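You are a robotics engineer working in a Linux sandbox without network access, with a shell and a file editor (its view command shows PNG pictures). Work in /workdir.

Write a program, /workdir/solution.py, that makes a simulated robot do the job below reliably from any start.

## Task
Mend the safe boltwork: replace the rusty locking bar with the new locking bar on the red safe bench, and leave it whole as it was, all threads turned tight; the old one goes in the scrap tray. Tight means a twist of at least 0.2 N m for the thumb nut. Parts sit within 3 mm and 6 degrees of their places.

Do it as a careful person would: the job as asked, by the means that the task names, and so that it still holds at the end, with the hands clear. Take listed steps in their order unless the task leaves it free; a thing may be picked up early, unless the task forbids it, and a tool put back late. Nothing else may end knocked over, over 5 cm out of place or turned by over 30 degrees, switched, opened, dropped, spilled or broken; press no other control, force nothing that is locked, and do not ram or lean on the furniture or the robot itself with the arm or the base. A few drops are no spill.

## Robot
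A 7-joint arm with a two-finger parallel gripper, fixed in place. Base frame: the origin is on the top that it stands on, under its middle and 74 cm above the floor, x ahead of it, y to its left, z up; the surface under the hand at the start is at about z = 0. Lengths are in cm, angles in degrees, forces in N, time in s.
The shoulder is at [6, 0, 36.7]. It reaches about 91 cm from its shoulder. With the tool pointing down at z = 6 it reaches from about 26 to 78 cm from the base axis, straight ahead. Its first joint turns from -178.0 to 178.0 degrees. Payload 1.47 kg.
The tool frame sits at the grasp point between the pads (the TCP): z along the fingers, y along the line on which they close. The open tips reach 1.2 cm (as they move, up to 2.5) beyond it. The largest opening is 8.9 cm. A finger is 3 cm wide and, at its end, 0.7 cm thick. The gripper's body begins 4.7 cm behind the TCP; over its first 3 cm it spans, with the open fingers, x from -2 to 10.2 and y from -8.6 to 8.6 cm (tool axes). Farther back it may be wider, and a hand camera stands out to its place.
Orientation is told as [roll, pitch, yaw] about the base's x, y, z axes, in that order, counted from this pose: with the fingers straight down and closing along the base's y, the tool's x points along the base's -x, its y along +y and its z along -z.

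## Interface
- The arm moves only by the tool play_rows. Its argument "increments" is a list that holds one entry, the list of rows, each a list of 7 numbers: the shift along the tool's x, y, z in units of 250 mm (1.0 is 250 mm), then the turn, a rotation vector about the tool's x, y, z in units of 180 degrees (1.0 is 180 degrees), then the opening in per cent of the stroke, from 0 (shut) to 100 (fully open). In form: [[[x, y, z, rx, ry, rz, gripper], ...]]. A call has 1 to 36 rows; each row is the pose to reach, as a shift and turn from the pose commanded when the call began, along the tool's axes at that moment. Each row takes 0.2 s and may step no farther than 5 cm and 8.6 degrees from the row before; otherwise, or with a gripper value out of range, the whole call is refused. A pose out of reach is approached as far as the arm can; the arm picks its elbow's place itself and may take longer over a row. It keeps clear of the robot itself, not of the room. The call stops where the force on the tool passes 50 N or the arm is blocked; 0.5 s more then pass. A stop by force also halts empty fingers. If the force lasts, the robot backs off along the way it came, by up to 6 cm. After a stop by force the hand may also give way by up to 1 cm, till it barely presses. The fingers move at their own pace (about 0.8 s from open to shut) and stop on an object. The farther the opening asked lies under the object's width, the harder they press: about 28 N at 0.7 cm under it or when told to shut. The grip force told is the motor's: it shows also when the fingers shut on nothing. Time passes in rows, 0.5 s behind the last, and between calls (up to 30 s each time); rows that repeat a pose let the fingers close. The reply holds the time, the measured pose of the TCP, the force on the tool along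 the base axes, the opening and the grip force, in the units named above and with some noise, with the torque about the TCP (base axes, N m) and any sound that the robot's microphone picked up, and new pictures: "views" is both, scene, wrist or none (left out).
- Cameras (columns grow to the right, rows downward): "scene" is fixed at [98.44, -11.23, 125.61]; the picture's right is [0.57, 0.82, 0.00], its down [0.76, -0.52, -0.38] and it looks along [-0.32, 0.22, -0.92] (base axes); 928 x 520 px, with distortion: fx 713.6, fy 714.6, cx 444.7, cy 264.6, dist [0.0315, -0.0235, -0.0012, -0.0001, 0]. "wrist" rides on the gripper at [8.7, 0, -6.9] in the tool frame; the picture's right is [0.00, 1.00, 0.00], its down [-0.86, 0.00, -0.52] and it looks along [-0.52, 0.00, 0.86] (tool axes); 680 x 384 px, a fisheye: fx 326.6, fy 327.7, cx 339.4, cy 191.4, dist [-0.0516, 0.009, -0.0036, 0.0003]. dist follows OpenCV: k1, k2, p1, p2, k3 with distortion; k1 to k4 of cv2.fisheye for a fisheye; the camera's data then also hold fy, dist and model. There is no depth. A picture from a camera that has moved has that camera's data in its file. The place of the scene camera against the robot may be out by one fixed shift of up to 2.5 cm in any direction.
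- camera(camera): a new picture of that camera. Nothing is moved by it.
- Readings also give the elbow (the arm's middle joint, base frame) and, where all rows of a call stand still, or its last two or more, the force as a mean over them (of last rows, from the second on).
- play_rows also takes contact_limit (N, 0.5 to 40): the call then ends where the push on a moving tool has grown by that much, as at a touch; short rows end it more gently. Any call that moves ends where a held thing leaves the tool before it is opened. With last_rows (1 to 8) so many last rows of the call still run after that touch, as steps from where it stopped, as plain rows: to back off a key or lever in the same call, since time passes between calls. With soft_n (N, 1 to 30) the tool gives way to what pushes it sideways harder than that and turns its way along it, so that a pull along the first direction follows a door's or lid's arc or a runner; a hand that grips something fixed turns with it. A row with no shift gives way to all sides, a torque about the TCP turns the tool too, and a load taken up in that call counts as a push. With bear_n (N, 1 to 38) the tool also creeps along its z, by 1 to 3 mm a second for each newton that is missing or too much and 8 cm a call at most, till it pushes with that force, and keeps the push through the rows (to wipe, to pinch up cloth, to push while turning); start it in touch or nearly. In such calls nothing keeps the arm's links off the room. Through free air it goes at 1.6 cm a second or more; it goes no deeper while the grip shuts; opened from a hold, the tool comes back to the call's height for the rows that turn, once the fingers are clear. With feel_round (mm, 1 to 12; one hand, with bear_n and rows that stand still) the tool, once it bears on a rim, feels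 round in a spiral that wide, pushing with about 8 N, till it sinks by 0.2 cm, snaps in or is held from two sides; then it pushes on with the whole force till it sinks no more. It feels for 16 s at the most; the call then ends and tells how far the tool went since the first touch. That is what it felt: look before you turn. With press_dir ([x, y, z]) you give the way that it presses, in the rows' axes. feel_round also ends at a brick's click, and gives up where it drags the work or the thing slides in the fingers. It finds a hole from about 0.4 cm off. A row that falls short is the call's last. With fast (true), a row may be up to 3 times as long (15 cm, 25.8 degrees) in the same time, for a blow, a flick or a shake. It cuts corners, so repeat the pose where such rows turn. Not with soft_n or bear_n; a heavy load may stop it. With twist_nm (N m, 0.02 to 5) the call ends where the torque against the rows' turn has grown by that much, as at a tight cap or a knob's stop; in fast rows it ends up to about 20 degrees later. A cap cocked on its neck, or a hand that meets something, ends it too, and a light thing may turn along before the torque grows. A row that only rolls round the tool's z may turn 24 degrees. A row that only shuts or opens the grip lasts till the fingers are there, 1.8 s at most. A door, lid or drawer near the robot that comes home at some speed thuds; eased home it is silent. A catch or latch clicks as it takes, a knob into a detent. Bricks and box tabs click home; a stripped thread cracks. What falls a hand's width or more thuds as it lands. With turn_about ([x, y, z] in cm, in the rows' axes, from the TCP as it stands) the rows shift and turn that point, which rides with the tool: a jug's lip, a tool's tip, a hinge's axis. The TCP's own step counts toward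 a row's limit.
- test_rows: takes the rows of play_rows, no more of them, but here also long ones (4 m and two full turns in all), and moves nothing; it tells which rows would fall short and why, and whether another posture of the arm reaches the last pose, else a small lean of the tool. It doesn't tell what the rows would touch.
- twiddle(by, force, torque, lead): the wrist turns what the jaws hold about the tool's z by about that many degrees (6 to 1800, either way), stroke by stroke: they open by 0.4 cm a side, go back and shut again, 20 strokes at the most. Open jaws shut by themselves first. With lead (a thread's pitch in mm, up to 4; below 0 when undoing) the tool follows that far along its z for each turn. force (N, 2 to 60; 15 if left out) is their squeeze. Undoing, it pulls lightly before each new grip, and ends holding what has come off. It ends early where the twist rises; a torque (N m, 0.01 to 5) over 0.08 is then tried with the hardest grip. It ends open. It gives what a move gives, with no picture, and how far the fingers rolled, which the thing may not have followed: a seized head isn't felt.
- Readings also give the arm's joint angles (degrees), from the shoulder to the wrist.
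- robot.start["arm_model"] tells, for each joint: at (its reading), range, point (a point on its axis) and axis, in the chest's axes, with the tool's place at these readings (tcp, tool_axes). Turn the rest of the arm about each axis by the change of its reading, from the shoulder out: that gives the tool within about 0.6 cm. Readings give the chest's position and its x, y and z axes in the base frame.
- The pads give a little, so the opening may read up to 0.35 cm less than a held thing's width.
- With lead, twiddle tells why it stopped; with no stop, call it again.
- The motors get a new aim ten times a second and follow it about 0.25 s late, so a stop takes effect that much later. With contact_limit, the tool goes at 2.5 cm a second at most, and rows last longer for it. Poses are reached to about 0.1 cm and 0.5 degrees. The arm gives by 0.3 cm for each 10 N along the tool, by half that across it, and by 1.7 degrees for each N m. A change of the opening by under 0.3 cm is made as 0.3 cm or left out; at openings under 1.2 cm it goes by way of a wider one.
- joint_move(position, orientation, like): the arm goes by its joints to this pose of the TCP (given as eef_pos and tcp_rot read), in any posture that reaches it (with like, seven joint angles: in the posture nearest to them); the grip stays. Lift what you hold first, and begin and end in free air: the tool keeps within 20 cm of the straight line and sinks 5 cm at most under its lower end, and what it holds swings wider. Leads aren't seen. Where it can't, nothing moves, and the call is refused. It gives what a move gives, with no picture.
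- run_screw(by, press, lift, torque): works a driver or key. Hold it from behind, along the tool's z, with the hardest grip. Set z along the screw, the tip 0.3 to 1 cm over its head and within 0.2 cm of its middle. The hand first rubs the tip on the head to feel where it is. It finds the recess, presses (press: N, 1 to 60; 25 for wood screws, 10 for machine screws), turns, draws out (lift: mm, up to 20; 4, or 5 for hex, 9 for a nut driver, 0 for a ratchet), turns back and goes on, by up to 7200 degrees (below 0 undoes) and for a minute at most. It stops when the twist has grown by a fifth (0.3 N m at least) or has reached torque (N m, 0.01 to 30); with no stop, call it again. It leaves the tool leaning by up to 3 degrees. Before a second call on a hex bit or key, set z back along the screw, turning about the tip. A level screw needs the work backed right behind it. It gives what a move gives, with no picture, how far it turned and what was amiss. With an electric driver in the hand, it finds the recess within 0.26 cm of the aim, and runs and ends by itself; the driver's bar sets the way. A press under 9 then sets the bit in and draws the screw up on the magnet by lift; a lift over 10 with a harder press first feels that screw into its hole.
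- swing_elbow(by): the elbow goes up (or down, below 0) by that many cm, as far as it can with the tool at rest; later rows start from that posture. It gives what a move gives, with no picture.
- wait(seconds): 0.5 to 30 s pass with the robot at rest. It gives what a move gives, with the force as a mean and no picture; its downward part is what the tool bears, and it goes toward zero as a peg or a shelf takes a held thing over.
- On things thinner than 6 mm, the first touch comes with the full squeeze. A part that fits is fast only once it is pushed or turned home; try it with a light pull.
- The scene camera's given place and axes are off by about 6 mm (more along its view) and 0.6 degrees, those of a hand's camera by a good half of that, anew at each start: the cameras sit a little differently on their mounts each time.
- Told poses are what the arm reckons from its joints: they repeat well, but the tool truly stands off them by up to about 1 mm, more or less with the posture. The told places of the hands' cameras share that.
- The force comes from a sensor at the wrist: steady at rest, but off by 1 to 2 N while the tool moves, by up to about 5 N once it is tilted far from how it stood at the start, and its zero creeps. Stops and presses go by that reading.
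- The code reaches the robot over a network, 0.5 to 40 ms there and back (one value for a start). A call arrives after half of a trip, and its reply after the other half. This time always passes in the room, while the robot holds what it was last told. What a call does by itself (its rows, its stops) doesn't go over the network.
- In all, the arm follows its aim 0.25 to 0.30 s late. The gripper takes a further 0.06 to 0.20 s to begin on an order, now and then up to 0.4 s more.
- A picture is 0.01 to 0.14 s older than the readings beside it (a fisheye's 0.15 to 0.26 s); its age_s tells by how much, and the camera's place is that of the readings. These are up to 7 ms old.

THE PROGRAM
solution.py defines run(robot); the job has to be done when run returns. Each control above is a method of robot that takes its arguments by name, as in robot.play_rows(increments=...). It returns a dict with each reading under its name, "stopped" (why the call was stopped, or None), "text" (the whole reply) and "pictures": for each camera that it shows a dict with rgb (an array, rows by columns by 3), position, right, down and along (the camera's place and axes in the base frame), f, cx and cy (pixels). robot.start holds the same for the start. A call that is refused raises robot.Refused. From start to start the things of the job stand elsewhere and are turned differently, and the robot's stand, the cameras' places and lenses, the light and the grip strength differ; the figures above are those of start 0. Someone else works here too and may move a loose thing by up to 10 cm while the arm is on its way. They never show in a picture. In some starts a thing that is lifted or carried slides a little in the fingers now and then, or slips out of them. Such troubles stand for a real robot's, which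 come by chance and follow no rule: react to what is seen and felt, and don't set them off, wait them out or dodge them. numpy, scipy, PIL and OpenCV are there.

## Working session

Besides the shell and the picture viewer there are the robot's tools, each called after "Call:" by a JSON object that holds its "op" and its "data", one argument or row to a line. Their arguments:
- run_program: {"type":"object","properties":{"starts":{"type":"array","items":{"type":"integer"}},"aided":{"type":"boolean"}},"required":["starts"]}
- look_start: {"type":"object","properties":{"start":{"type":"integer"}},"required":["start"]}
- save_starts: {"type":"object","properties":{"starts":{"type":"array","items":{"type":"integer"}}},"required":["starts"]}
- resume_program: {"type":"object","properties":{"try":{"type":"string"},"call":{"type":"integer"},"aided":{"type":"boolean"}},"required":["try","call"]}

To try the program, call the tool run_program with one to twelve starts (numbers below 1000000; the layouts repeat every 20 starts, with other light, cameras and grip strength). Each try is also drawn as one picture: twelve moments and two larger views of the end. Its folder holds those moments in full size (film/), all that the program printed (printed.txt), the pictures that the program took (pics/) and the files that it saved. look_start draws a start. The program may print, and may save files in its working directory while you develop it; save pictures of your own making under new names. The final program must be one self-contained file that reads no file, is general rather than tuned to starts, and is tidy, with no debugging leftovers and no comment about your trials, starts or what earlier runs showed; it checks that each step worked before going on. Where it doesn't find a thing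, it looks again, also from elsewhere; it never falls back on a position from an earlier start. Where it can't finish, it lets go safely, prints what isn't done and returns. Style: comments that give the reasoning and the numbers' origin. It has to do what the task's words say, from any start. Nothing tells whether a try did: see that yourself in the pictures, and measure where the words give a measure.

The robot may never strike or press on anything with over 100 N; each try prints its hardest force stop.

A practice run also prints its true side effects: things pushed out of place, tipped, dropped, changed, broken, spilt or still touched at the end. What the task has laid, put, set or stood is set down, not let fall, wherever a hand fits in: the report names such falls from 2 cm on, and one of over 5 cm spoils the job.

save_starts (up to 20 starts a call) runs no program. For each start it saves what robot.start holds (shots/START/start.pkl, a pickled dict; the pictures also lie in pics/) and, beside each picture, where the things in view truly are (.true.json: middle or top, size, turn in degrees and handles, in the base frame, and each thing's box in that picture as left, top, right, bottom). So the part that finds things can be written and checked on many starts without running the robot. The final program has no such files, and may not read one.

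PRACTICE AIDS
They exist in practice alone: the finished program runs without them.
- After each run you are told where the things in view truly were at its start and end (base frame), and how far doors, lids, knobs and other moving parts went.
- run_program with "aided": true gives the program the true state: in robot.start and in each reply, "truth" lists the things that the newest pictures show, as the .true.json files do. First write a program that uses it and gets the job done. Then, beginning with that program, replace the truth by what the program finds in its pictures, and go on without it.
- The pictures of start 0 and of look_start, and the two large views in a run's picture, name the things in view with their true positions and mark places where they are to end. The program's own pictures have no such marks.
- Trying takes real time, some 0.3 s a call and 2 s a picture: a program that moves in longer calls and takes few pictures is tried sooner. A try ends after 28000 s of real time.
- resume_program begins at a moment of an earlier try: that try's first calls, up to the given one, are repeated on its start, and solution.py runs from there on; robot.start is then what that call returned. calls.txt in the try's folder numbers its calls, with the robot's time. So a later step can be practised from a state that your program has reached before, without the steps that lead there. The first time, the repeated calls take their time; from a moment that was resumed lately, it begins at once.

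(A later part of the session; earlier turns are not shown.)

```bash
cd /workdir && cat tmp/build.sh && wc -l src/*.py && awk 'length>120' src/*.py | head
```

```text
#!/bin/bash
# build.sh [final | inject "{'thumb':.5,'guide':1,'bolt':1,'rusty':1,'new':1}"]
cd /workdir
cat src/[a-z]_*.py > solution.py
[ "$1" = final ] || cat tmp/dev.py >> solution.py
[ "$1" = inject ] && sed "s/PROB/$2/" tmp/inject.py >> solution.py
python -c "import solution" && wc -l solution.py; rm -rf __pycache__
  267 src/a_geometry.py
  381 src/b_vision.py
  207 src/c_hand.py
  499 src/d_planning.py
  273 src/e_handling.py
  240 src/f_job.py
 1867 total
        """Bears straight down with 7 N, which a grip stands without sliding, for two seconds and along any way given."""
```

```bash
cd /workdir && cat src/a_geometry.py src/b_vision.py
```

```text
"""Mend the safe boltwork: exchange the rusty locking bar for the new one.

The leaflet builds the boltwork up as bars, bolt carrier, guide strap, thumb
nuts.  So nuts, strap and carrier come off and are parked on the bench, the
rusty bar goes to the scrap tray, and the new bar and the parked parts go in.

Every part is found in the hand camera's pictures just before it is gripped,
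measured again between the fingers before it is fitted, and looked at once
more after it has been let go.

Units are cm, degrees, N and N m.  A pose is a 4 x 4 matrix.  The case frame
has its origin on the bench under the middle of the guide strap, x along the
bars toward their tips and z up.
"""
import collections
import copy
import functools
import itertools

import cv2
import numpy as np
from scipy import ndimage
from scipy.spatial.transform import Rotation

# ------------------------------------------------------------------ poses

UP = np.array([0.0, 0.0, 1.0])
inv = np.linalg.inv
norm = np.linalg.norm


def pose(position=(0, 0, 0), rotvec=(0, 0, 0)):
    result = np.eye(4)
    result[:3, :3] = cv2.Rodrigues(np.radians(np.asarray(rotvec, float)))[0]
    result[:3, 3] = position
    return result


def shift(x=0.0, y=0.0, z=0.0):
    return pose((x, y, z))


def turn(x=0.0, y=0.0, z=0.0):
    return pose(rotvec=(x, y, z))


def apply(frame, points):
    return np.asarray(points, float) @ frame[:3, :3].T + frame[:3, 3]


def moved_to(frame, position):
    result = frame.copy()
    result[:3, 3] = position
    return result


def at_height(frame, z):
    return moved_to(frame, (frame[0, 3], frame[1, 3], z))


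def rotvec_of(frame):
    return Rotation.from_matrix(frame[:3, :3]).as_rotvec(degrees=True)


def yaw_of(frame):
    return np.degrees(np.arctan2(frame[1, 0], frame[0, 0]))


def levelled(frame):
    return pose(frame[:3, 3], (0, 0, yaw_of(frame)))


def tilt_of(frame):
    """The angle between a frame's z axis and the vertical."""
    return np.degrees(np.arccos(np.clip(frame[2, 2], -1, 1)))


def righting(direction):
    """The rotation vector of the least turn that makes a direction point up."""
    axis = np.cross(direction, UP) + (0, 1e-9, 0)  # straight down, any level axis will do
    return axis / norm(axis) * np.degrees(np.arctan2(norm(axis), direction[2]))


def wrap(angle):
    return (angle + 180) % 360 - 180


def ramp(value, low, high):
    return np.clip((value - low) / (high - low), 0, 1)


def by_cost(options):
    return sorted(options, key=lambda option: option[0])


class Trouble(Exception):
    """A step has not worked; the message says what was seen or felt."""


# ----------------------------------------------------------------- shapes


def circle(radius, x=0.0, y=0.0, sides=24):
    angles = np.arange(sides) * 2 * np.pi / sides
    return np.c_[x + radius * np.cos(angles), y + radius * np.sin(angles)]


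def polygon(corners, step=0.35):
    """An outline in short pieces, since the fisheye bends long edges."""
    corners = np.array(corners, float)
    return np.vstack([np.linspace(a, b, int(np.ceil(norm(b - a) / step)), endpoint=False)
                      for a, b in zip(corners, np.roll(corners, -1, 0))])


def rectangle(x0, x1, y0, y1, step=0.35):
    return polygon([(x0, y0), (x1, y0), (x1, y1), (x0, y1)], step)


class Solid:
    """A body made of prisms, as far as needed to draw it and trace its outline."""

    def __init__(self, colour=None, figure=None, level=0.0):
        self.colour = colour
        self.figure, self.level = figure, level  # its outline from above, and at what height
        self.points = np.zeros((0, 3))
        self.normals = np.zeros((0, 3))
        self.centres = np.zeros((0, 3))
        self.edges = np.zeros((0, 4), int)  # from, to, own face, face beyond
        self.caps = []                      # the faces that close a prism's ends
        self.patches = []                   # (loops, face of each) that never overlap

    def prism(self, outline, levels, holes=(), frame=np.eye(4), scales=None):
        """Adds an anticlockwise outline drawn out through the given heights."""
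        scales = np.ones(len(levels)) if scales is None else scales
        owner, tops, bottoms = {}, [], []

        def face(loops):
            corners = self.points[loops[0]]
            normal = np.cross(corners, np.roll(corners, -1, 0)).sum(0)
            index = len(self.normals)
            self.normals = np.vstack([self.normals, normal / norm(normal)])
            self.centres = np.vstack([self.centres, corners.mean(0)])
            for loop in loops:
                owner.update({edge: index for edge in zip(loop, np.roll(loop, -1))})
            return index

        for ring in [outline] + [hole[::-1] for hole in holes]:
            grid = len(self.points) + np.arange(len(levels) * len(ring)).reshape(len(levels), -1)
            layers = [np.c_[ring * s, np.full(len(ring), z)] for z, s in zip(levels, scales)]
            self.points = np.vstack([self.points, apply(frame, np.vstack(layers))])
            after = np.roll(grid, -1, 1)
            quads = np.stack([grid[:-1], after[:-1], after[1:], grid[1:]], -1).reshape(-1, 4)
            self.patches.append((quads, [face([quad]) for quad in quads]))
            tops.append(grid[-1])
            bottoms.append(grid[0, ::-1])
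        for loops in (tops, bottoms):
            self.caps.append(face(loops))
            self.patches.append((loops, self.caps[-1:] * len(loops)))
        self.edges = np.vstack([self.edges, [(a, b, f, owner[b, a]) for (a, b), f in owner.items()]])
        return self

    def box(self, x0, x1, y0, y1, z0, z1, step=2.0):
        levels = np.linspace(z0, z1, int(np.ceil((z1 - z0) / step)) + 1)
        return self.prism(rectangle(x0, x1, y0, y1, step), levels)

    def shown(self, eye):
        """Which faces show the body's colour to a camera at this place."""
        rays = self.centres - eye[:3, 3]
        rays /= norm(rays, axis=1, keepdims=True)
        facing = np.sum(rays * self.normals, 1)
        return facing < 0, rays - 2 * facing[:, None] * self.normals


# The parts' sizes were measured in rectified pictures of the hand camera.
# Nut and plates have their origin in their lower face, the carrier's at its
# middle hole; a bar has it on its axis, halfway from the head to the tip.
NUT_RADIUS, NUT_HEIGHT, NUT_MIDDLE, BOSS, PLATE = 1.28, 1.6, 1.0, 0.42, 0.7
STUDS_Y = (-2.5, 2.5)
BAR_HALF, PIN_X = 5.4, -4.4
TRAY_HALF, TRAY_RIM, TRAY_FLOOR, TRAY_WALL = (8.0, 5.0), 2.4, 0.4, 0.4

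TEE = polygon([(1.1, -6.2), (1.1, 6.2), (-1.1, 6.2), (-1.1, 1), (-6.2, 1), (-6.2, -1), (-1.1, -1), (-1.1, -6.2)])
OBLONG = rectangle(-1.1, 1.1, -7.2, 7.2)
RIM = rectangle(-TRAY_HALF[0], TRAY_HALF[0], -TRAY_HALF[1], TRAY_HALF[1], 0.6)

NUT = Solid("brass", circle(NUT_RADIUS), NUT_HEIGHT).prism(
    circle(NUT_RADIUS, sides=36), [BOSS, 0.8, 1.2, NUT_HEIGHT], [circle(0.41)]).prism(circle(0.7, sides=12), [0, BOSS])
STRAP = Solid("blue", OBLONG, PLATE).prism(OBLONG, [0, PLATE], [circle(0.5, y=y) for y in STUDS_Y])
CARRIER = Solid("brass", TEE, PLATE).prism(
    TEE, [0, PLATE], [circle(0.52, x, y) for x, y in [(0, -5), (0, 0), (0, 5), (-5.2, 0)]])
TRAY = Solid("red", RIM, TRAY_RIM / 2).prism(RIM, np.linspace(0, TRAY_RIM, 5))


def bar_solid(colour):
    """Square head, round shank with a chamfered tip, and the pin on the head."""
    levels = np.r_[np.linspace(PIN_X + 1, BAR_HALF - 0.3, 15), BAR_HALF]
    bar = Solid(colour, rectangle(-BAR_HALF, BAR_HALF, -0.7, 0.7), 0.6)
    bar.box(-BAR_HALF, PIN_X + 1, -1, 1, -1, 1, 0.25)
    bar.prism(circle(1.0, sides=40), levels, frame=turn(y=90), scales=[1] * 15 + [0.8])
    return bar.prism(circle(0.4, PIN_X, sides=16), np.linspace(1, 2.3, 6))


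NEW_BAR, RUSTY_BAR = bar_solid("steel"), bar_solid("rust")

# Where the parts sit in the case frame.
NUT_SEATS = [shift(0, y, 8.0) for y in STUDS_Y]
STRAP_SEAT = shift(0, 0, 7.3)
CARRIER_SEAT = shift(-7.6, 0, 7.2)
BAR_SEAT = shift(-3.2, 0, 6.2)


def both_sides(x0, x1, y0, y1, z0, z1):
    return [(x0, x1, y0, y1, z0, z1), (x0, x1, -y1, -y0, z0, z1)]


# What stays of the boltwork, as boxes (x0, x1, y0, y1, z0, z1) in the case frame.
CASE_FLOOR, CASE_TOP, PIN_TOP, STUD_TOP = 4.2, 9.6, 8.5, 9.3
CASE_SHELL = [
    (-26.0, 2.4, -9.0, 9.0, 3.3, CASE_FLOOR),         # door plate with its hinges
    *both_sides(-23.7, 1.1, 7.2, 7.8, 4.2, 6.9),      # side walls
    (-23.7, -23.2, -7.8, 7.8, 4.2, 6.9),              # rear wall
    *both_sides(-1.1, 1.1, 1.1, 3.9, 4.2, 7.3),       # front wall, slotted for the bars
    *both_sides(-1.1, 1.1, 6.1, 7.8, 4.2, 7.3),
    (-22.7, -17.8, -4.2, 4.2, 4.2, 7.2),              # lock
    *both_sides(-3.2, -0.6, 8.4, 10.5, 3.3, 5.7),     # clamps
    *both_sides(-22.2, -19.6, 8.4, 10.5, 3.3, 5.7),
    *both_sides(-3.9, 0.1, 6.0, 10.5, 0, 3.3),        # feet
    *both_sides(-22.9, -18.9, 6.0, 10.5, 0, 3.3),
]
CASE_WORKS = [
    *both_sides(-8.6, 2.2, 4.0, 6.0, 5.7, 6.6),       # outer bars, roughly round
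    *both_sides(-8.6, 2.2, 4.5, 5.5, 5.2, 7.2),
    *both_sides(-8.6, -6.6, 4.0, 6.0, 5.2, 7.2),      # their heads and pins
    *both_sides(-8.0, -7.2, 4.6, 5.4, 7.2, PIN_TOP),
    *both_sides(-0.4, 0.4, 2.1, 2.9, 7.3, STUD_TOP),  # studs
    *both_sides(-6.0, -5.4, 1.1, 7.2, 4.2, 5.6),      # notched rib
    (-8.7, -5.4, -6.2, 6.2, 4.2, 5.2),                # bed of the heads
    (-9.2, -8.7, -6.2, 6.2, 4.2, 6.4),                # stop behind the heads
    (-16.9, -11.9, -0.8, 0.8, 4.2, 7.2),              # crank disc and its pin
    (-16.5, -12.3, -2.3, 2.3, 4.2, 7.2),
    (-13.2, -12.4, -0.4, 0.4, 7.2, PIN_TOP),
]
BAR_REST = [
    (9.8, 21.7, -8.1, -4.0, 0, 0.4),                  # the fixture's board for a spare bar
    (10.6, 12.6, -7.1, -5.1, 0.4, 1.1),               # and its two blocks
    (19.4, 21.0, -7.0, -5.3, 0.4, 1.1),
]
CASE = Solid()
for extent in CASE_SHELL:
    CASE.box(*extent)
CRANK = Solid("brass").prism(circle(2.5, -14.4), [6.0, 7.2])

# One finger with its linkage, from the middle of the pad's front edge.
FINGER = Solid().prism(
    polygon([(0, 0), (7.4, 0), (7.4, 5.3), (6.5, 5.3), (4.3, 1.8), (3.9, 1.3), (1, 1.3), (1, 0.7), (0, 0.7)], 1.0),
    [-1.55, 0, 1.55], frame=turn(y=90))


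def off_case(points):
    """How far points, given in the case frame, lie beside the door plate and its feet."""
    return norm(np.maximum(0, np.maximum((-26, -10.5) - points[..., :2], points[..., :2] - (2.4, 10.5))), axis=-1)


def fingertip(width):
    """How far the tips reach past the TCP: 1.2 when open, swinging out on 5.5 cm links."""
    return np.sqrt(5.5 ** 2 - (width / 2 - 0.89) ** 2) - 3.0


# ----------------------------------------------------------------- seeing


class View:
    """One picture with its camera; `hidden` marks pixels that tell nothing."""

    # Log of red and of blue over green for the bench's wood under neutral light.
    WOOD = np.array([0.175, -0.305])

    def __init__(self, picture, wood=WOOD, correction=np.eye(4)):
        self.picture, self.wood = picture, wood
        self.rgb = np.asarray(picture["rgb"], np.float32)
        self.told = np.eye(4)
        self.told[:3] = np.array([picture[k] for k in ("right", "down", "along", "position")], float).T
        self.camera = self.told @ correction
        self.colours = {}
        self.shades = np.log(cv2.GaussianBlur(self.rgb, (0, 0), 0.9) + 15)  # 15 tames the grain in the dark
        rows, columns = np.indices(self.rgb.shape[:2])
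        # The fisheye's image circle is as wide as its picture.
        outside = np.hypot(columns - picture["cx"], rows - picture["cy"]) > picture["cx"] - 6
        self.hidden = outside & (picture.get("model") == "fisheye")

    def pixels(self, local):
        """Columns and rows of points given in the camera's axes (OpenCV's lens models)."""
        lens = self.picture
        k = lens.get("dist", np.zeros(5))
        x, y, z = local[..., 0], local[..., 1], local[..., 2]
        if lens.get("model") == "fisheye":
            radius = np.hypot(x, y) + 1e-9
            angle = np.minimum(np.arctan2(radius, z), 1.9)
            scale = angle * np.polyval([k[3], k[2], k[1], k[0], 1], angle ** 2) / radius
            u, v = x * scale, y * scale
        else:
            x, y = (np.clip(c / np.maximum(z, 1e-3), -1, 1) for c in (x, y))
            r2 = x * x + y * y
            scale = np.polyval([k[4], k[1], k[0], 1], r2)
            u = x * scale + 2 * k[2] * x * y + k[3] * (r2 + 2 * x * x)
            v = y * scale + k[2] * (r2 + 2 * y * y) + 2 * k[3] * x * y
        return np.stack([lens["cx"] + lens["f"] * u, lens["cy"] + lens.get("fy", lens["f"]) * v], -1)

    def project(self, points):
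        return self.pixels(apply(inv(self.camera), points))

    def chroma(self):
        smooth = np.log(cv2.GaussianBlur(self.rgb, (0, 0), 0.7) + 4)
        return smooth[..., [0, 2]] - smooth[..., [1]]

    def bench_chroma(self):
        """The wood's chroma as this camera shows it: the median of what is near the expected one."""
        chroma, wood = self.chroma()[~self.hidden], self.WOOD
        for radius in (0.2, 0.12, 0.08):
            near = chroma[norm(chroma - wood, axis=1) < radius]
            wood = np.median(near, 0) if len(near) else wood
        return wood

    def colour(self, name):
        """How much each pixel looks like a material, from 0 to 1.

        Against the wood, which cancels the camera's cast, the (red, blue)
        chromas are: strap (-.45, .68), brass (.05, -.38), rust (.32, .01),
        tray (.62, .25), steel and paper (-.13, .22).
        """
        if not self.colours:
            red, blue = np.moveaxis(self.chroma() - np.float32(self.wood), -1, 0)
            lit = ramp(self.rgb.max(-1), 22, 38)
            glare = ramp(self.rgb[..., 1], 235, 250) * ramp(self.rgb[..., 1] - self.rgb[..., 2], 25, 50)
            self.colours.update({
                "blue": ramp(blue - red, 0.55, 0.95) * ramp(blue, 0.3, 0.5),
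                "brass": np.maximum(ramp(-blue, 0.08, 0.26) * lit, glare),  # glaring brass is pale yellow
                "rust": ramp(red, 0.08, 0.24) * ramp(blue, 0.2, 0.1) * ramp(blue, -0.25, -0.12),
                "red": ramp(red + blue, 0.35, 0.6) * ramp(red, 0.15, 0.3),
                "steel": ramp(blue - red, 0.07, 0.27) * ramp(blue - red, 0.8, 0.6) * ramp(red, -0.32, -0.24),
                "wood": ramp(np.hypot(red, blue), 0.2, 0.12) * lit,
            })
        return self.colours[name]

    def faces(self, solid, place):
        """The faces that show a solid's colour.  Polished steel is grey only
        where it mirrors what is above; elsewhere it takes the bench's colour."""
        facing, mirrored = solid.shown(inv(place) @ self.camera)
        if solid.colour == "steel":
            return facing & (mirrored @ place[2, :3] > 0.05)
        return facing

    def mask(self, solid, place, grow=0):
        shown = self.faces(solid, place)
        corners = np.round(self.project(apply(place, solid.points)) * 16).astype(np.int32)
        mask = np.zeros(self.hidden.shape, np.uint8)
        for loops, faces in solid.patches:
            drawn = [corners[loops[i]] for i in np.flatnonzero(shown[faces])]
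            if drawn:
                cv2.fillPoly(mask, drawn, 1, shift=4)
        return cv2.dilate(mask, np.ones((2 * grow + 1,) * 2, np.uint8)) > 0

    def behind(self, solid, place, grow=2):
        """The same view, less what this solid covers."""
        view = copy.copy(self)
        view.hidden = self.hidden | self.mask(solid, place, grow)
        return view


def sample(image, pixels, border=0.0):
    pixels = np.asarray(pixels, np.float32)
    grid = pixels if pixels.ndim == 3 else pixels[None]
    values = cv2.remap(np.asarray(image, np.float32), grid, None, cv2.INTER_LINEAR,
                       borderMode=cv2.BORDER_CONSTANT, borderValue=border)
    return values if pixels.ndim == 3 else values[0]


def match_outline(view, solid, place, reach):
    """Looks up to `reach` pixels to either side of a solid's edges for the true ones.

    Returns points of the solid, the edge's normal at each, and where the
    edge was found along that normal.
    """
    shown = view.faces(solid, place)
    own, beyond = shown[solid.edges[:, 2]], shown[solid.edges[:, 3]]
    # The rim of a nut's or plate's top may differ from the side below it in
    # shade only; such edges join in once the fit is close.
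    rims = np.isin(solid.edges[:, 2], solid.caps) & (reach <= 4) & (solid.colour in ("brass", "blue"))
    used = own & (rims | ~beyond)
    edges, rims = solid.edges[used], rims[used]
    if not len(edges):
        return np.zeros((0, 3)), np.zeros((0, 2)), np.zeros(0)
    points = solid.points[edges[:, :2]].mean(1)
    ends = view.project(apply(place, solid.points[edges[:, :2]]))
    along = ends[:, 1] - ends[:, 0]
    normals = np.c_[-along[:, 1], along[:, 0]] / (norm(along, axis=1, keepdims=True) + 1e-9)
    middles = view.project(apply(place, points))

    def profile(image, offsets, border=0.0):
        return sample(image, middles[:, None] + offsets[..., None] * normals[:, None], border)

    within = profile(view.mask(solid, place), np.array([2.0]))[:, 0] > 0.5
    rims &= within
    # The colour's fall over 2 px on either side, in half-pixel steps; nearer falls count more.
    offsets = np.arange(-reach - 2, reach + 2.1, 0.5)
    fall = cv2.filter2D(profile(view.colour(solid.colour), offsets), -1,
                        np.float32([[1, 1, 1, 1, 0, -1, -1, -1, -1]]) / 4)[:, 4:-4]
    raw = profile(view.rgb, offsets)
    fall[rims] = norm(raw[rims, 2:-6] - raw[rims, 6:-2], axis=-1) / 50
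    fall *= profile(view.hidden, offsets[4:-4], 1.0) < 0.01
    best = np.argmax(fall * np.exp(-0.5 * (offsets[4:-4] / reach) ** 2), 1)
    found = offsets[4:-4][best]
    good = (fall[np.arange(len(best)), best] > 0.25) & (np.abs(found) < reach)
    good &= (rims | ~within) & (sample(view.hidden, middles, 1.0) < 0.01)

    # Colour ratios pull an edge toward its darker side, so the last word goes
    # to the place where the raw pixels are halfway between the two sides.
    raw = profile(view.rgb, found[:, None] + np.arange(-2.5, 2.6, 0.5))
    contrast = raw[:, :1] - raw[:, -1:]
    inside = np.sum((raw - raw[:, -1:]) * contrast, -1) / (np.sum(contrast ** 2, -1) + 1)
    found = found + 0.5 * np.clip(inside, 0, 1).sum(1) - 2.75
    return points[good], normals[good], (np.sum(middles * normals, 1) + found)[good]


def fit_outlines(scene, spread, reaches):
    """Robust least squares of outlines onto edges, with a shrinking search.

    scene(x) lists (view, its camera, solid, its place) for the parameters x,
    which are expected to be zero, give or take `spread`.
    """
    spread = np.asarray(spread, float)
    x = np.zeros(len(spread))
    for reach in reaches:
        matches = []
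        for view, camera, solid, place in scene(x):
            view.camera = camera
            matches.append(match_outline(view, solid, place, reach))

        def misses(at):
            return np.concatenate([
                np.sum(view.pixels(apply(inv(camera) @ place, points)) * normals, 1) - found
                for (view, camera, _, place), (points, normals, found) in zip(scene(at), matches)])

        miss = misses(x)
        slopes = np.stack([(misses(x + 0.01 * step) - miss) / 0.01 for step in np.diag(spread)], 1)
        change = np.zeros(len(x))
        for _ in range(6):
            # Cauchy weights; neighbouring points err alike, so each counts as good to 2 px only.
            weights = 0.25 / (1 + ((miss + slopes @ change) / (0.3 * reach)) ** 2)
            change = -np.linalg.solve((slopes.T * weights) @ slopes + np.eye(len(x)),
                                      (slopes.T * weights) @ miss + x / spread)
        x = x + change * spread
    return x


def fit_pose(views, solid, guess, spread, reaches=(8, 6, 4, 3, 2), axes=np.eye(4)):
    """Refines a solid's pose.  `spread` says how far it may have shifted along
    and turned about the given axes, the turns being about its own origin."""
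    pivot = moved_to(axes, guess[:3, 3])

    def place(x):
        return pivot @ pose(x[:3], x[3:]) @ inv(pivot) @ guess

    return place(fit_outlines(lambda x: [(v, v.camera, solid, place(x)) for v in views], spread, reaches))


def likeness(views, solid, place):
    """The share of a solid's colour inside its outline less that just outside: 1 at best."""
    inner, outer = [], []
    for view in views:
        colour, body = view.colour(solid.colour), view.mask(solid, place)
        inner.append(colour[body & ~view.hidden])
        outer.append(colour[view.mask(solid, place, 4) & ~body & ~view.hidden])
    inner, outer = np.concatenate(inner), np.concatenate(outer)
    return float(inner.mean() - outer.mean()) if min(len(inner), len(outer)) > 30 else 0.0


def edge_strength(view, solid, places):
    """How well a solid's edges fall on a picture's, whatever the colours, at each of many similar places.

    A right place scores 0.35 to 0.55, a wrong one 0.2 to 0.3.
    """
    facing, _ = solid.shown(inv(places[len(places) // 2]) @ view.camera)
    own, beyond = solid.edges[:, 2:].T
    crease = (np.sum(solid.normals[own] * solid.normals[beyond], 1) < 0.9) & (own < beyond)
    corners = solid.points[solid.edges[facing[own] & (crease | ~facing[beyond]), :2]]

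    def strengths(batch):
        ends = view.pixels(np.float32([apply(place, corners.reshape(-1, 3)) for place in inv(view.camera) @ batch]))
        middles, along = (ends[:, 1::2] + ends[:, ::2]) / 2, ends[:, 1::2] - ends[:, ::2]
        along *= 1.2 / (norm(along, axis=-1, keepdims=True) + 1e-9)  # edges are blurred over some 2 px
        across, lengthwise = (norm(sample(view.shades, middles + step) - sample(view.shades, middles - step), axis=-1)
                              for step in (along[..., ::-1] * (-1, 1), along))
        contrast = np.maximum(across - lengthwise, 0)
        hidden = sample(view.hidden, middles, 1.0)
        return np.mean((1 - hidden) * contrast / (contrast + 0.15) + hidden * 0.2, 1)

    return np.concatenate([strengths(places[i:i + 500]) for i in range(0, len(places), 500)])  # sparing memory


def roughness(view, place, spots):
    """By what share a flat face's shade at these spots departs from an even slope; infinite if they are hidden."""
    pixels = view.project(apply(place, spots))
    shown = sample(view.hidden, pixels, 1.0) < 0.01
    if shown.mean() < 0.7:
        return np.inf
    shades = sample(view.shades, pixels[shown])
    slope = np.c_[spots[shown, :2], np.ones(len(shades))]
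    return np.std(shades - slope @ np.linalg.lstsq(slope, shades, rcond=None)[0])


class Plan:
    """A level rectangle in some frame, onto which views are rectified."""

    def __init__(self, frame, x_range, y_range, cell):
        self.frame, self.cell = frame, cell
        self.xs, self.ys = np.arange(*x_range, cell), np.arange(*y_range, cell)
        self.grid = np.stack(np.meshgrid(self.xs, self.ys), -1)

    def layers(self, views, colours, z):
        """Each colour's mean over the views that show a cell, and how many do."""
        points = apply(self.frame, np.dstack([self.grid, np.full(self.grid.shape[:2], z)]))
        sums, count = np.zeros((len(colours),) + points.shape[:2], np.float32), 0
        for view in views:
            pixels = view.project(points)
            seen = sample(view.hidden, pixels, 1.0) < 0.01
            sums += [sample(view.colour(name), pixels) * seen for name in colours]
            count = count + seen
        return np.float32(sums / np.maximum(count, 1)), count

    def stencil(self, outlines, yaw, border):
        """The outlines filled, or else a border so wide round them, as a kernel that takes a mean."""
        half = int((norm(np.vstack(outlines), axis=1).max() + border) / self.cell) + 1
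        image = np.zeros((2 * half + 1,) * 2, np.uint8)
        for outline in outlines:
            corners = outline @ turn(z=yaw)[:2, :2].T / self.cell + half
            cv2.fillPoly(image, [np.round(corners * 16).astype(np.int32)], 1, shift=4)
        if border:
            image = (image == 0) & (self.distance_to(image > 0) <= border)
        return np.float32(image) / image.sum()

    def cells(self, points):
        return (apply(inv(self.frame), points)[..., :2] - self.grid[0, 0]) / self.cell

    def read(self, layer, points):
        return sample(layer, self.cells(points))

    def covered(self, points):
        """The cells under the points' hull."""
        image = np.zeros(self.grid.shape[:2], np.uint8)
        return cv2.fillConvexPoly(image, cv2.convexHull(np.int32(np.round(self.cells(points)))), 1) > 0

    def distance_to(self, cells):
        return cv2.distanceTransform(np.uint8(~cells), cv2.DIST_L2, 5) * self.cell

    def search(self, terms, yaws, count=1):
        """The best places for a pattern, as (score, pose), at least 3 cm apart.

        Each term is (layer, outlines, border, weight): the layer's mean under that stencil counts so much.
        """
        best = np.full(self.grid.shape[:2], -np.inf)
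        best_yaw = np.zeros(best.shape)
        for yaw in yaws:
            score = sum(weight * cv2.filter2D(layer, -1, self.stencil(outlines, yaw, border))
                        for layer, outlines, border, weight in terms)
            best_yaw[score > best] = yaw
            best = np.maximum(best, score)
        found = []
        for _ in range(count):
            cell = np.unravel_index(np.argmax(best), best.shape)
            found.append((float(best[cell]), self.frame @ pose((*self.grid[cell], 0), (0, 0, best_yaw[cell]))))
            best[norm(self.grid - self.grid[cell], axis=-1) < 3] = -np.inf
        return found


def find_case(view):
    """The case's rough pose from the blue strap with the brass T behind it, or None."""
    plan = Plan(np.eye(4), (-60, 95), (-95, 95), 0.4)
    (blue, brass), _ = plan.layers([view], ["blue", "brass"], STRAP_SEAT[2, 3] + PLATE)
    strap_ends = [rectangle(-0.8, 0.8, 4.2, 7), rectangle(-0.8, 0.8, -7, -4.2)]
    tee = [rectangle(-8.4, -6.8, -6, 6), rectangle(-16, -8, -0.8, 0.8)]
    gaps = [rectangle(-5.8, -2.5, -6, 6), rectangle(-16, -10, 3.5, 6), rectangle(-16, -10, -6, -3.5)]
    score, case = plan.search([(blue, strap_ends, 0, 0.5), (brass, tee, 0, 0.5), (blue + brass, gaps, 0, -1)],
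                              range(0, 360, 5))[0]
    return case if score > 0.5 else None


def sightings(views, solid, plan, floors):
    """Rough poses at which a solid may lie flat, on a floor at one of these heights."""
    found = []
    for height in np.array(floors) - solid.points[:, 2].min():
        (layer,), count = plan.layers(views, [solid.colour], height + solid.level)
        layer[count == 0] = 0.2  # what is hidden speaks neither for a place nor against it
        places = plan.search([(layer, [solid.figure], 0, 1), (layer, [solid.figure], 1.5, -1)],
                             [0] if solid is NUT else range(0, 360 if solid is CARRIER else 180, 6), 3)
        found += [(-score, at_height(place, height)) for score, place in places if score > 0.2]
    return [place for _, place in by_cost(found)]


def leanings(views, solid, area):
    """Rough poses of a solid that may lean any way: a random search for poses
    at which the views agree on its colour just inside its faces but not outside."""
    plan = Plan(area.frame, area.xs[[0, -1]], area.ys[[0, -1]], 0.5)
    layers = [plan.layers(views, [solid.colour], z) for z in np.arange(0, 13, plan.cell)]
    space = np.array([np.where(count > 1, layer ** 2, 0.2) for (layer,), count in layers]).T
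    seeds = np.argwhere(space > 0.5)
    if not len(seeds):
        return []
    random = np.random.default_rng(0)
    faces, middle = random.permutation(len(solid.centres))[:60], solid.points.mean(0)
    inner, outer = ((solid.centres + depth * solid.normals - middle)[faces].T / plan.cell for depth in (-0.4, 0.9))

    def rate(centres, attitudes):
        probes = [(attitudes @ spokes + centres[..., None]).swapaxes(0, 1) for spokes in (inner, outer)]
        inside, outside = (ndimage.map_coordinates(space, spots, order=1).mean(1) for spots in probes)
        return inside - 0.7 * outside

    # The best hundred of a first draw climb on, each by itself, with 30 ever smaller trials a round.
    centres, attitudes = random.choice(seeds, 10000), Rotation.random(10000, random).as_matrix()
    best = np.argsort(-rate(centres, attitudes))[:100]
    for scatter in np.geomspace(1, 0.15, 12):
        steps = random.normal(0, scatter, (3000, 6)) * (np.arange(3000) % 30 > 0)[:, None]
        centres = centres[best.repeat(30)] + 1.5 * steps[:, :3]
        attitudes = Rotation.from_rotvec(15 * steps[:, 3:], degrees=True).as_matrix() @ attitudes[best.repeat(30)]
        scores = rate(centres, attitudes)
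        best = np.arange(0, 3000, 30) + scores.reshape(100, 30).argmax(1)
    corner = plan.frame @ shift(*plan.grid[0, 0])
    return [corner @ pose(centres[i] * plan.cell, rotvec_of(attitudes[i])) @ shift(*-middle)
            for i in best[np.argsort(-scores[best])] if scores[i] > 0.2]


def calibrate(views, case):
    """Fits the case's pose and the hand camera's true place on its mount together.

    The two can be told apart because the views are turned and tilted against each other.
    """
    seated = [(STRAP, STRAP_SEAT), (CARRIER, CARRIER_SEAT)] + [(NUT, seat) for seat in NUT_SEATS]

    def unpack(x):
        return case @ pose(x[:3], (0, 0, x[3])), pose(x[4:7], x[7:])

    def scene(x):
        frame, correction = unpack(x)
        return [(view, view.told @ correction, solid, frame @ seat) for view in views for solid, seat in seated]

    # The mount is said to be off by some 3.5 mm and 0.35 degrees.
    return unpack(fit_outlines(scene, [1, 1, 0.02, 3] + [0.4] * 3 + [0.5] * 3, (20, 14, 9, 6, 4, 3, 2, 2)))
```

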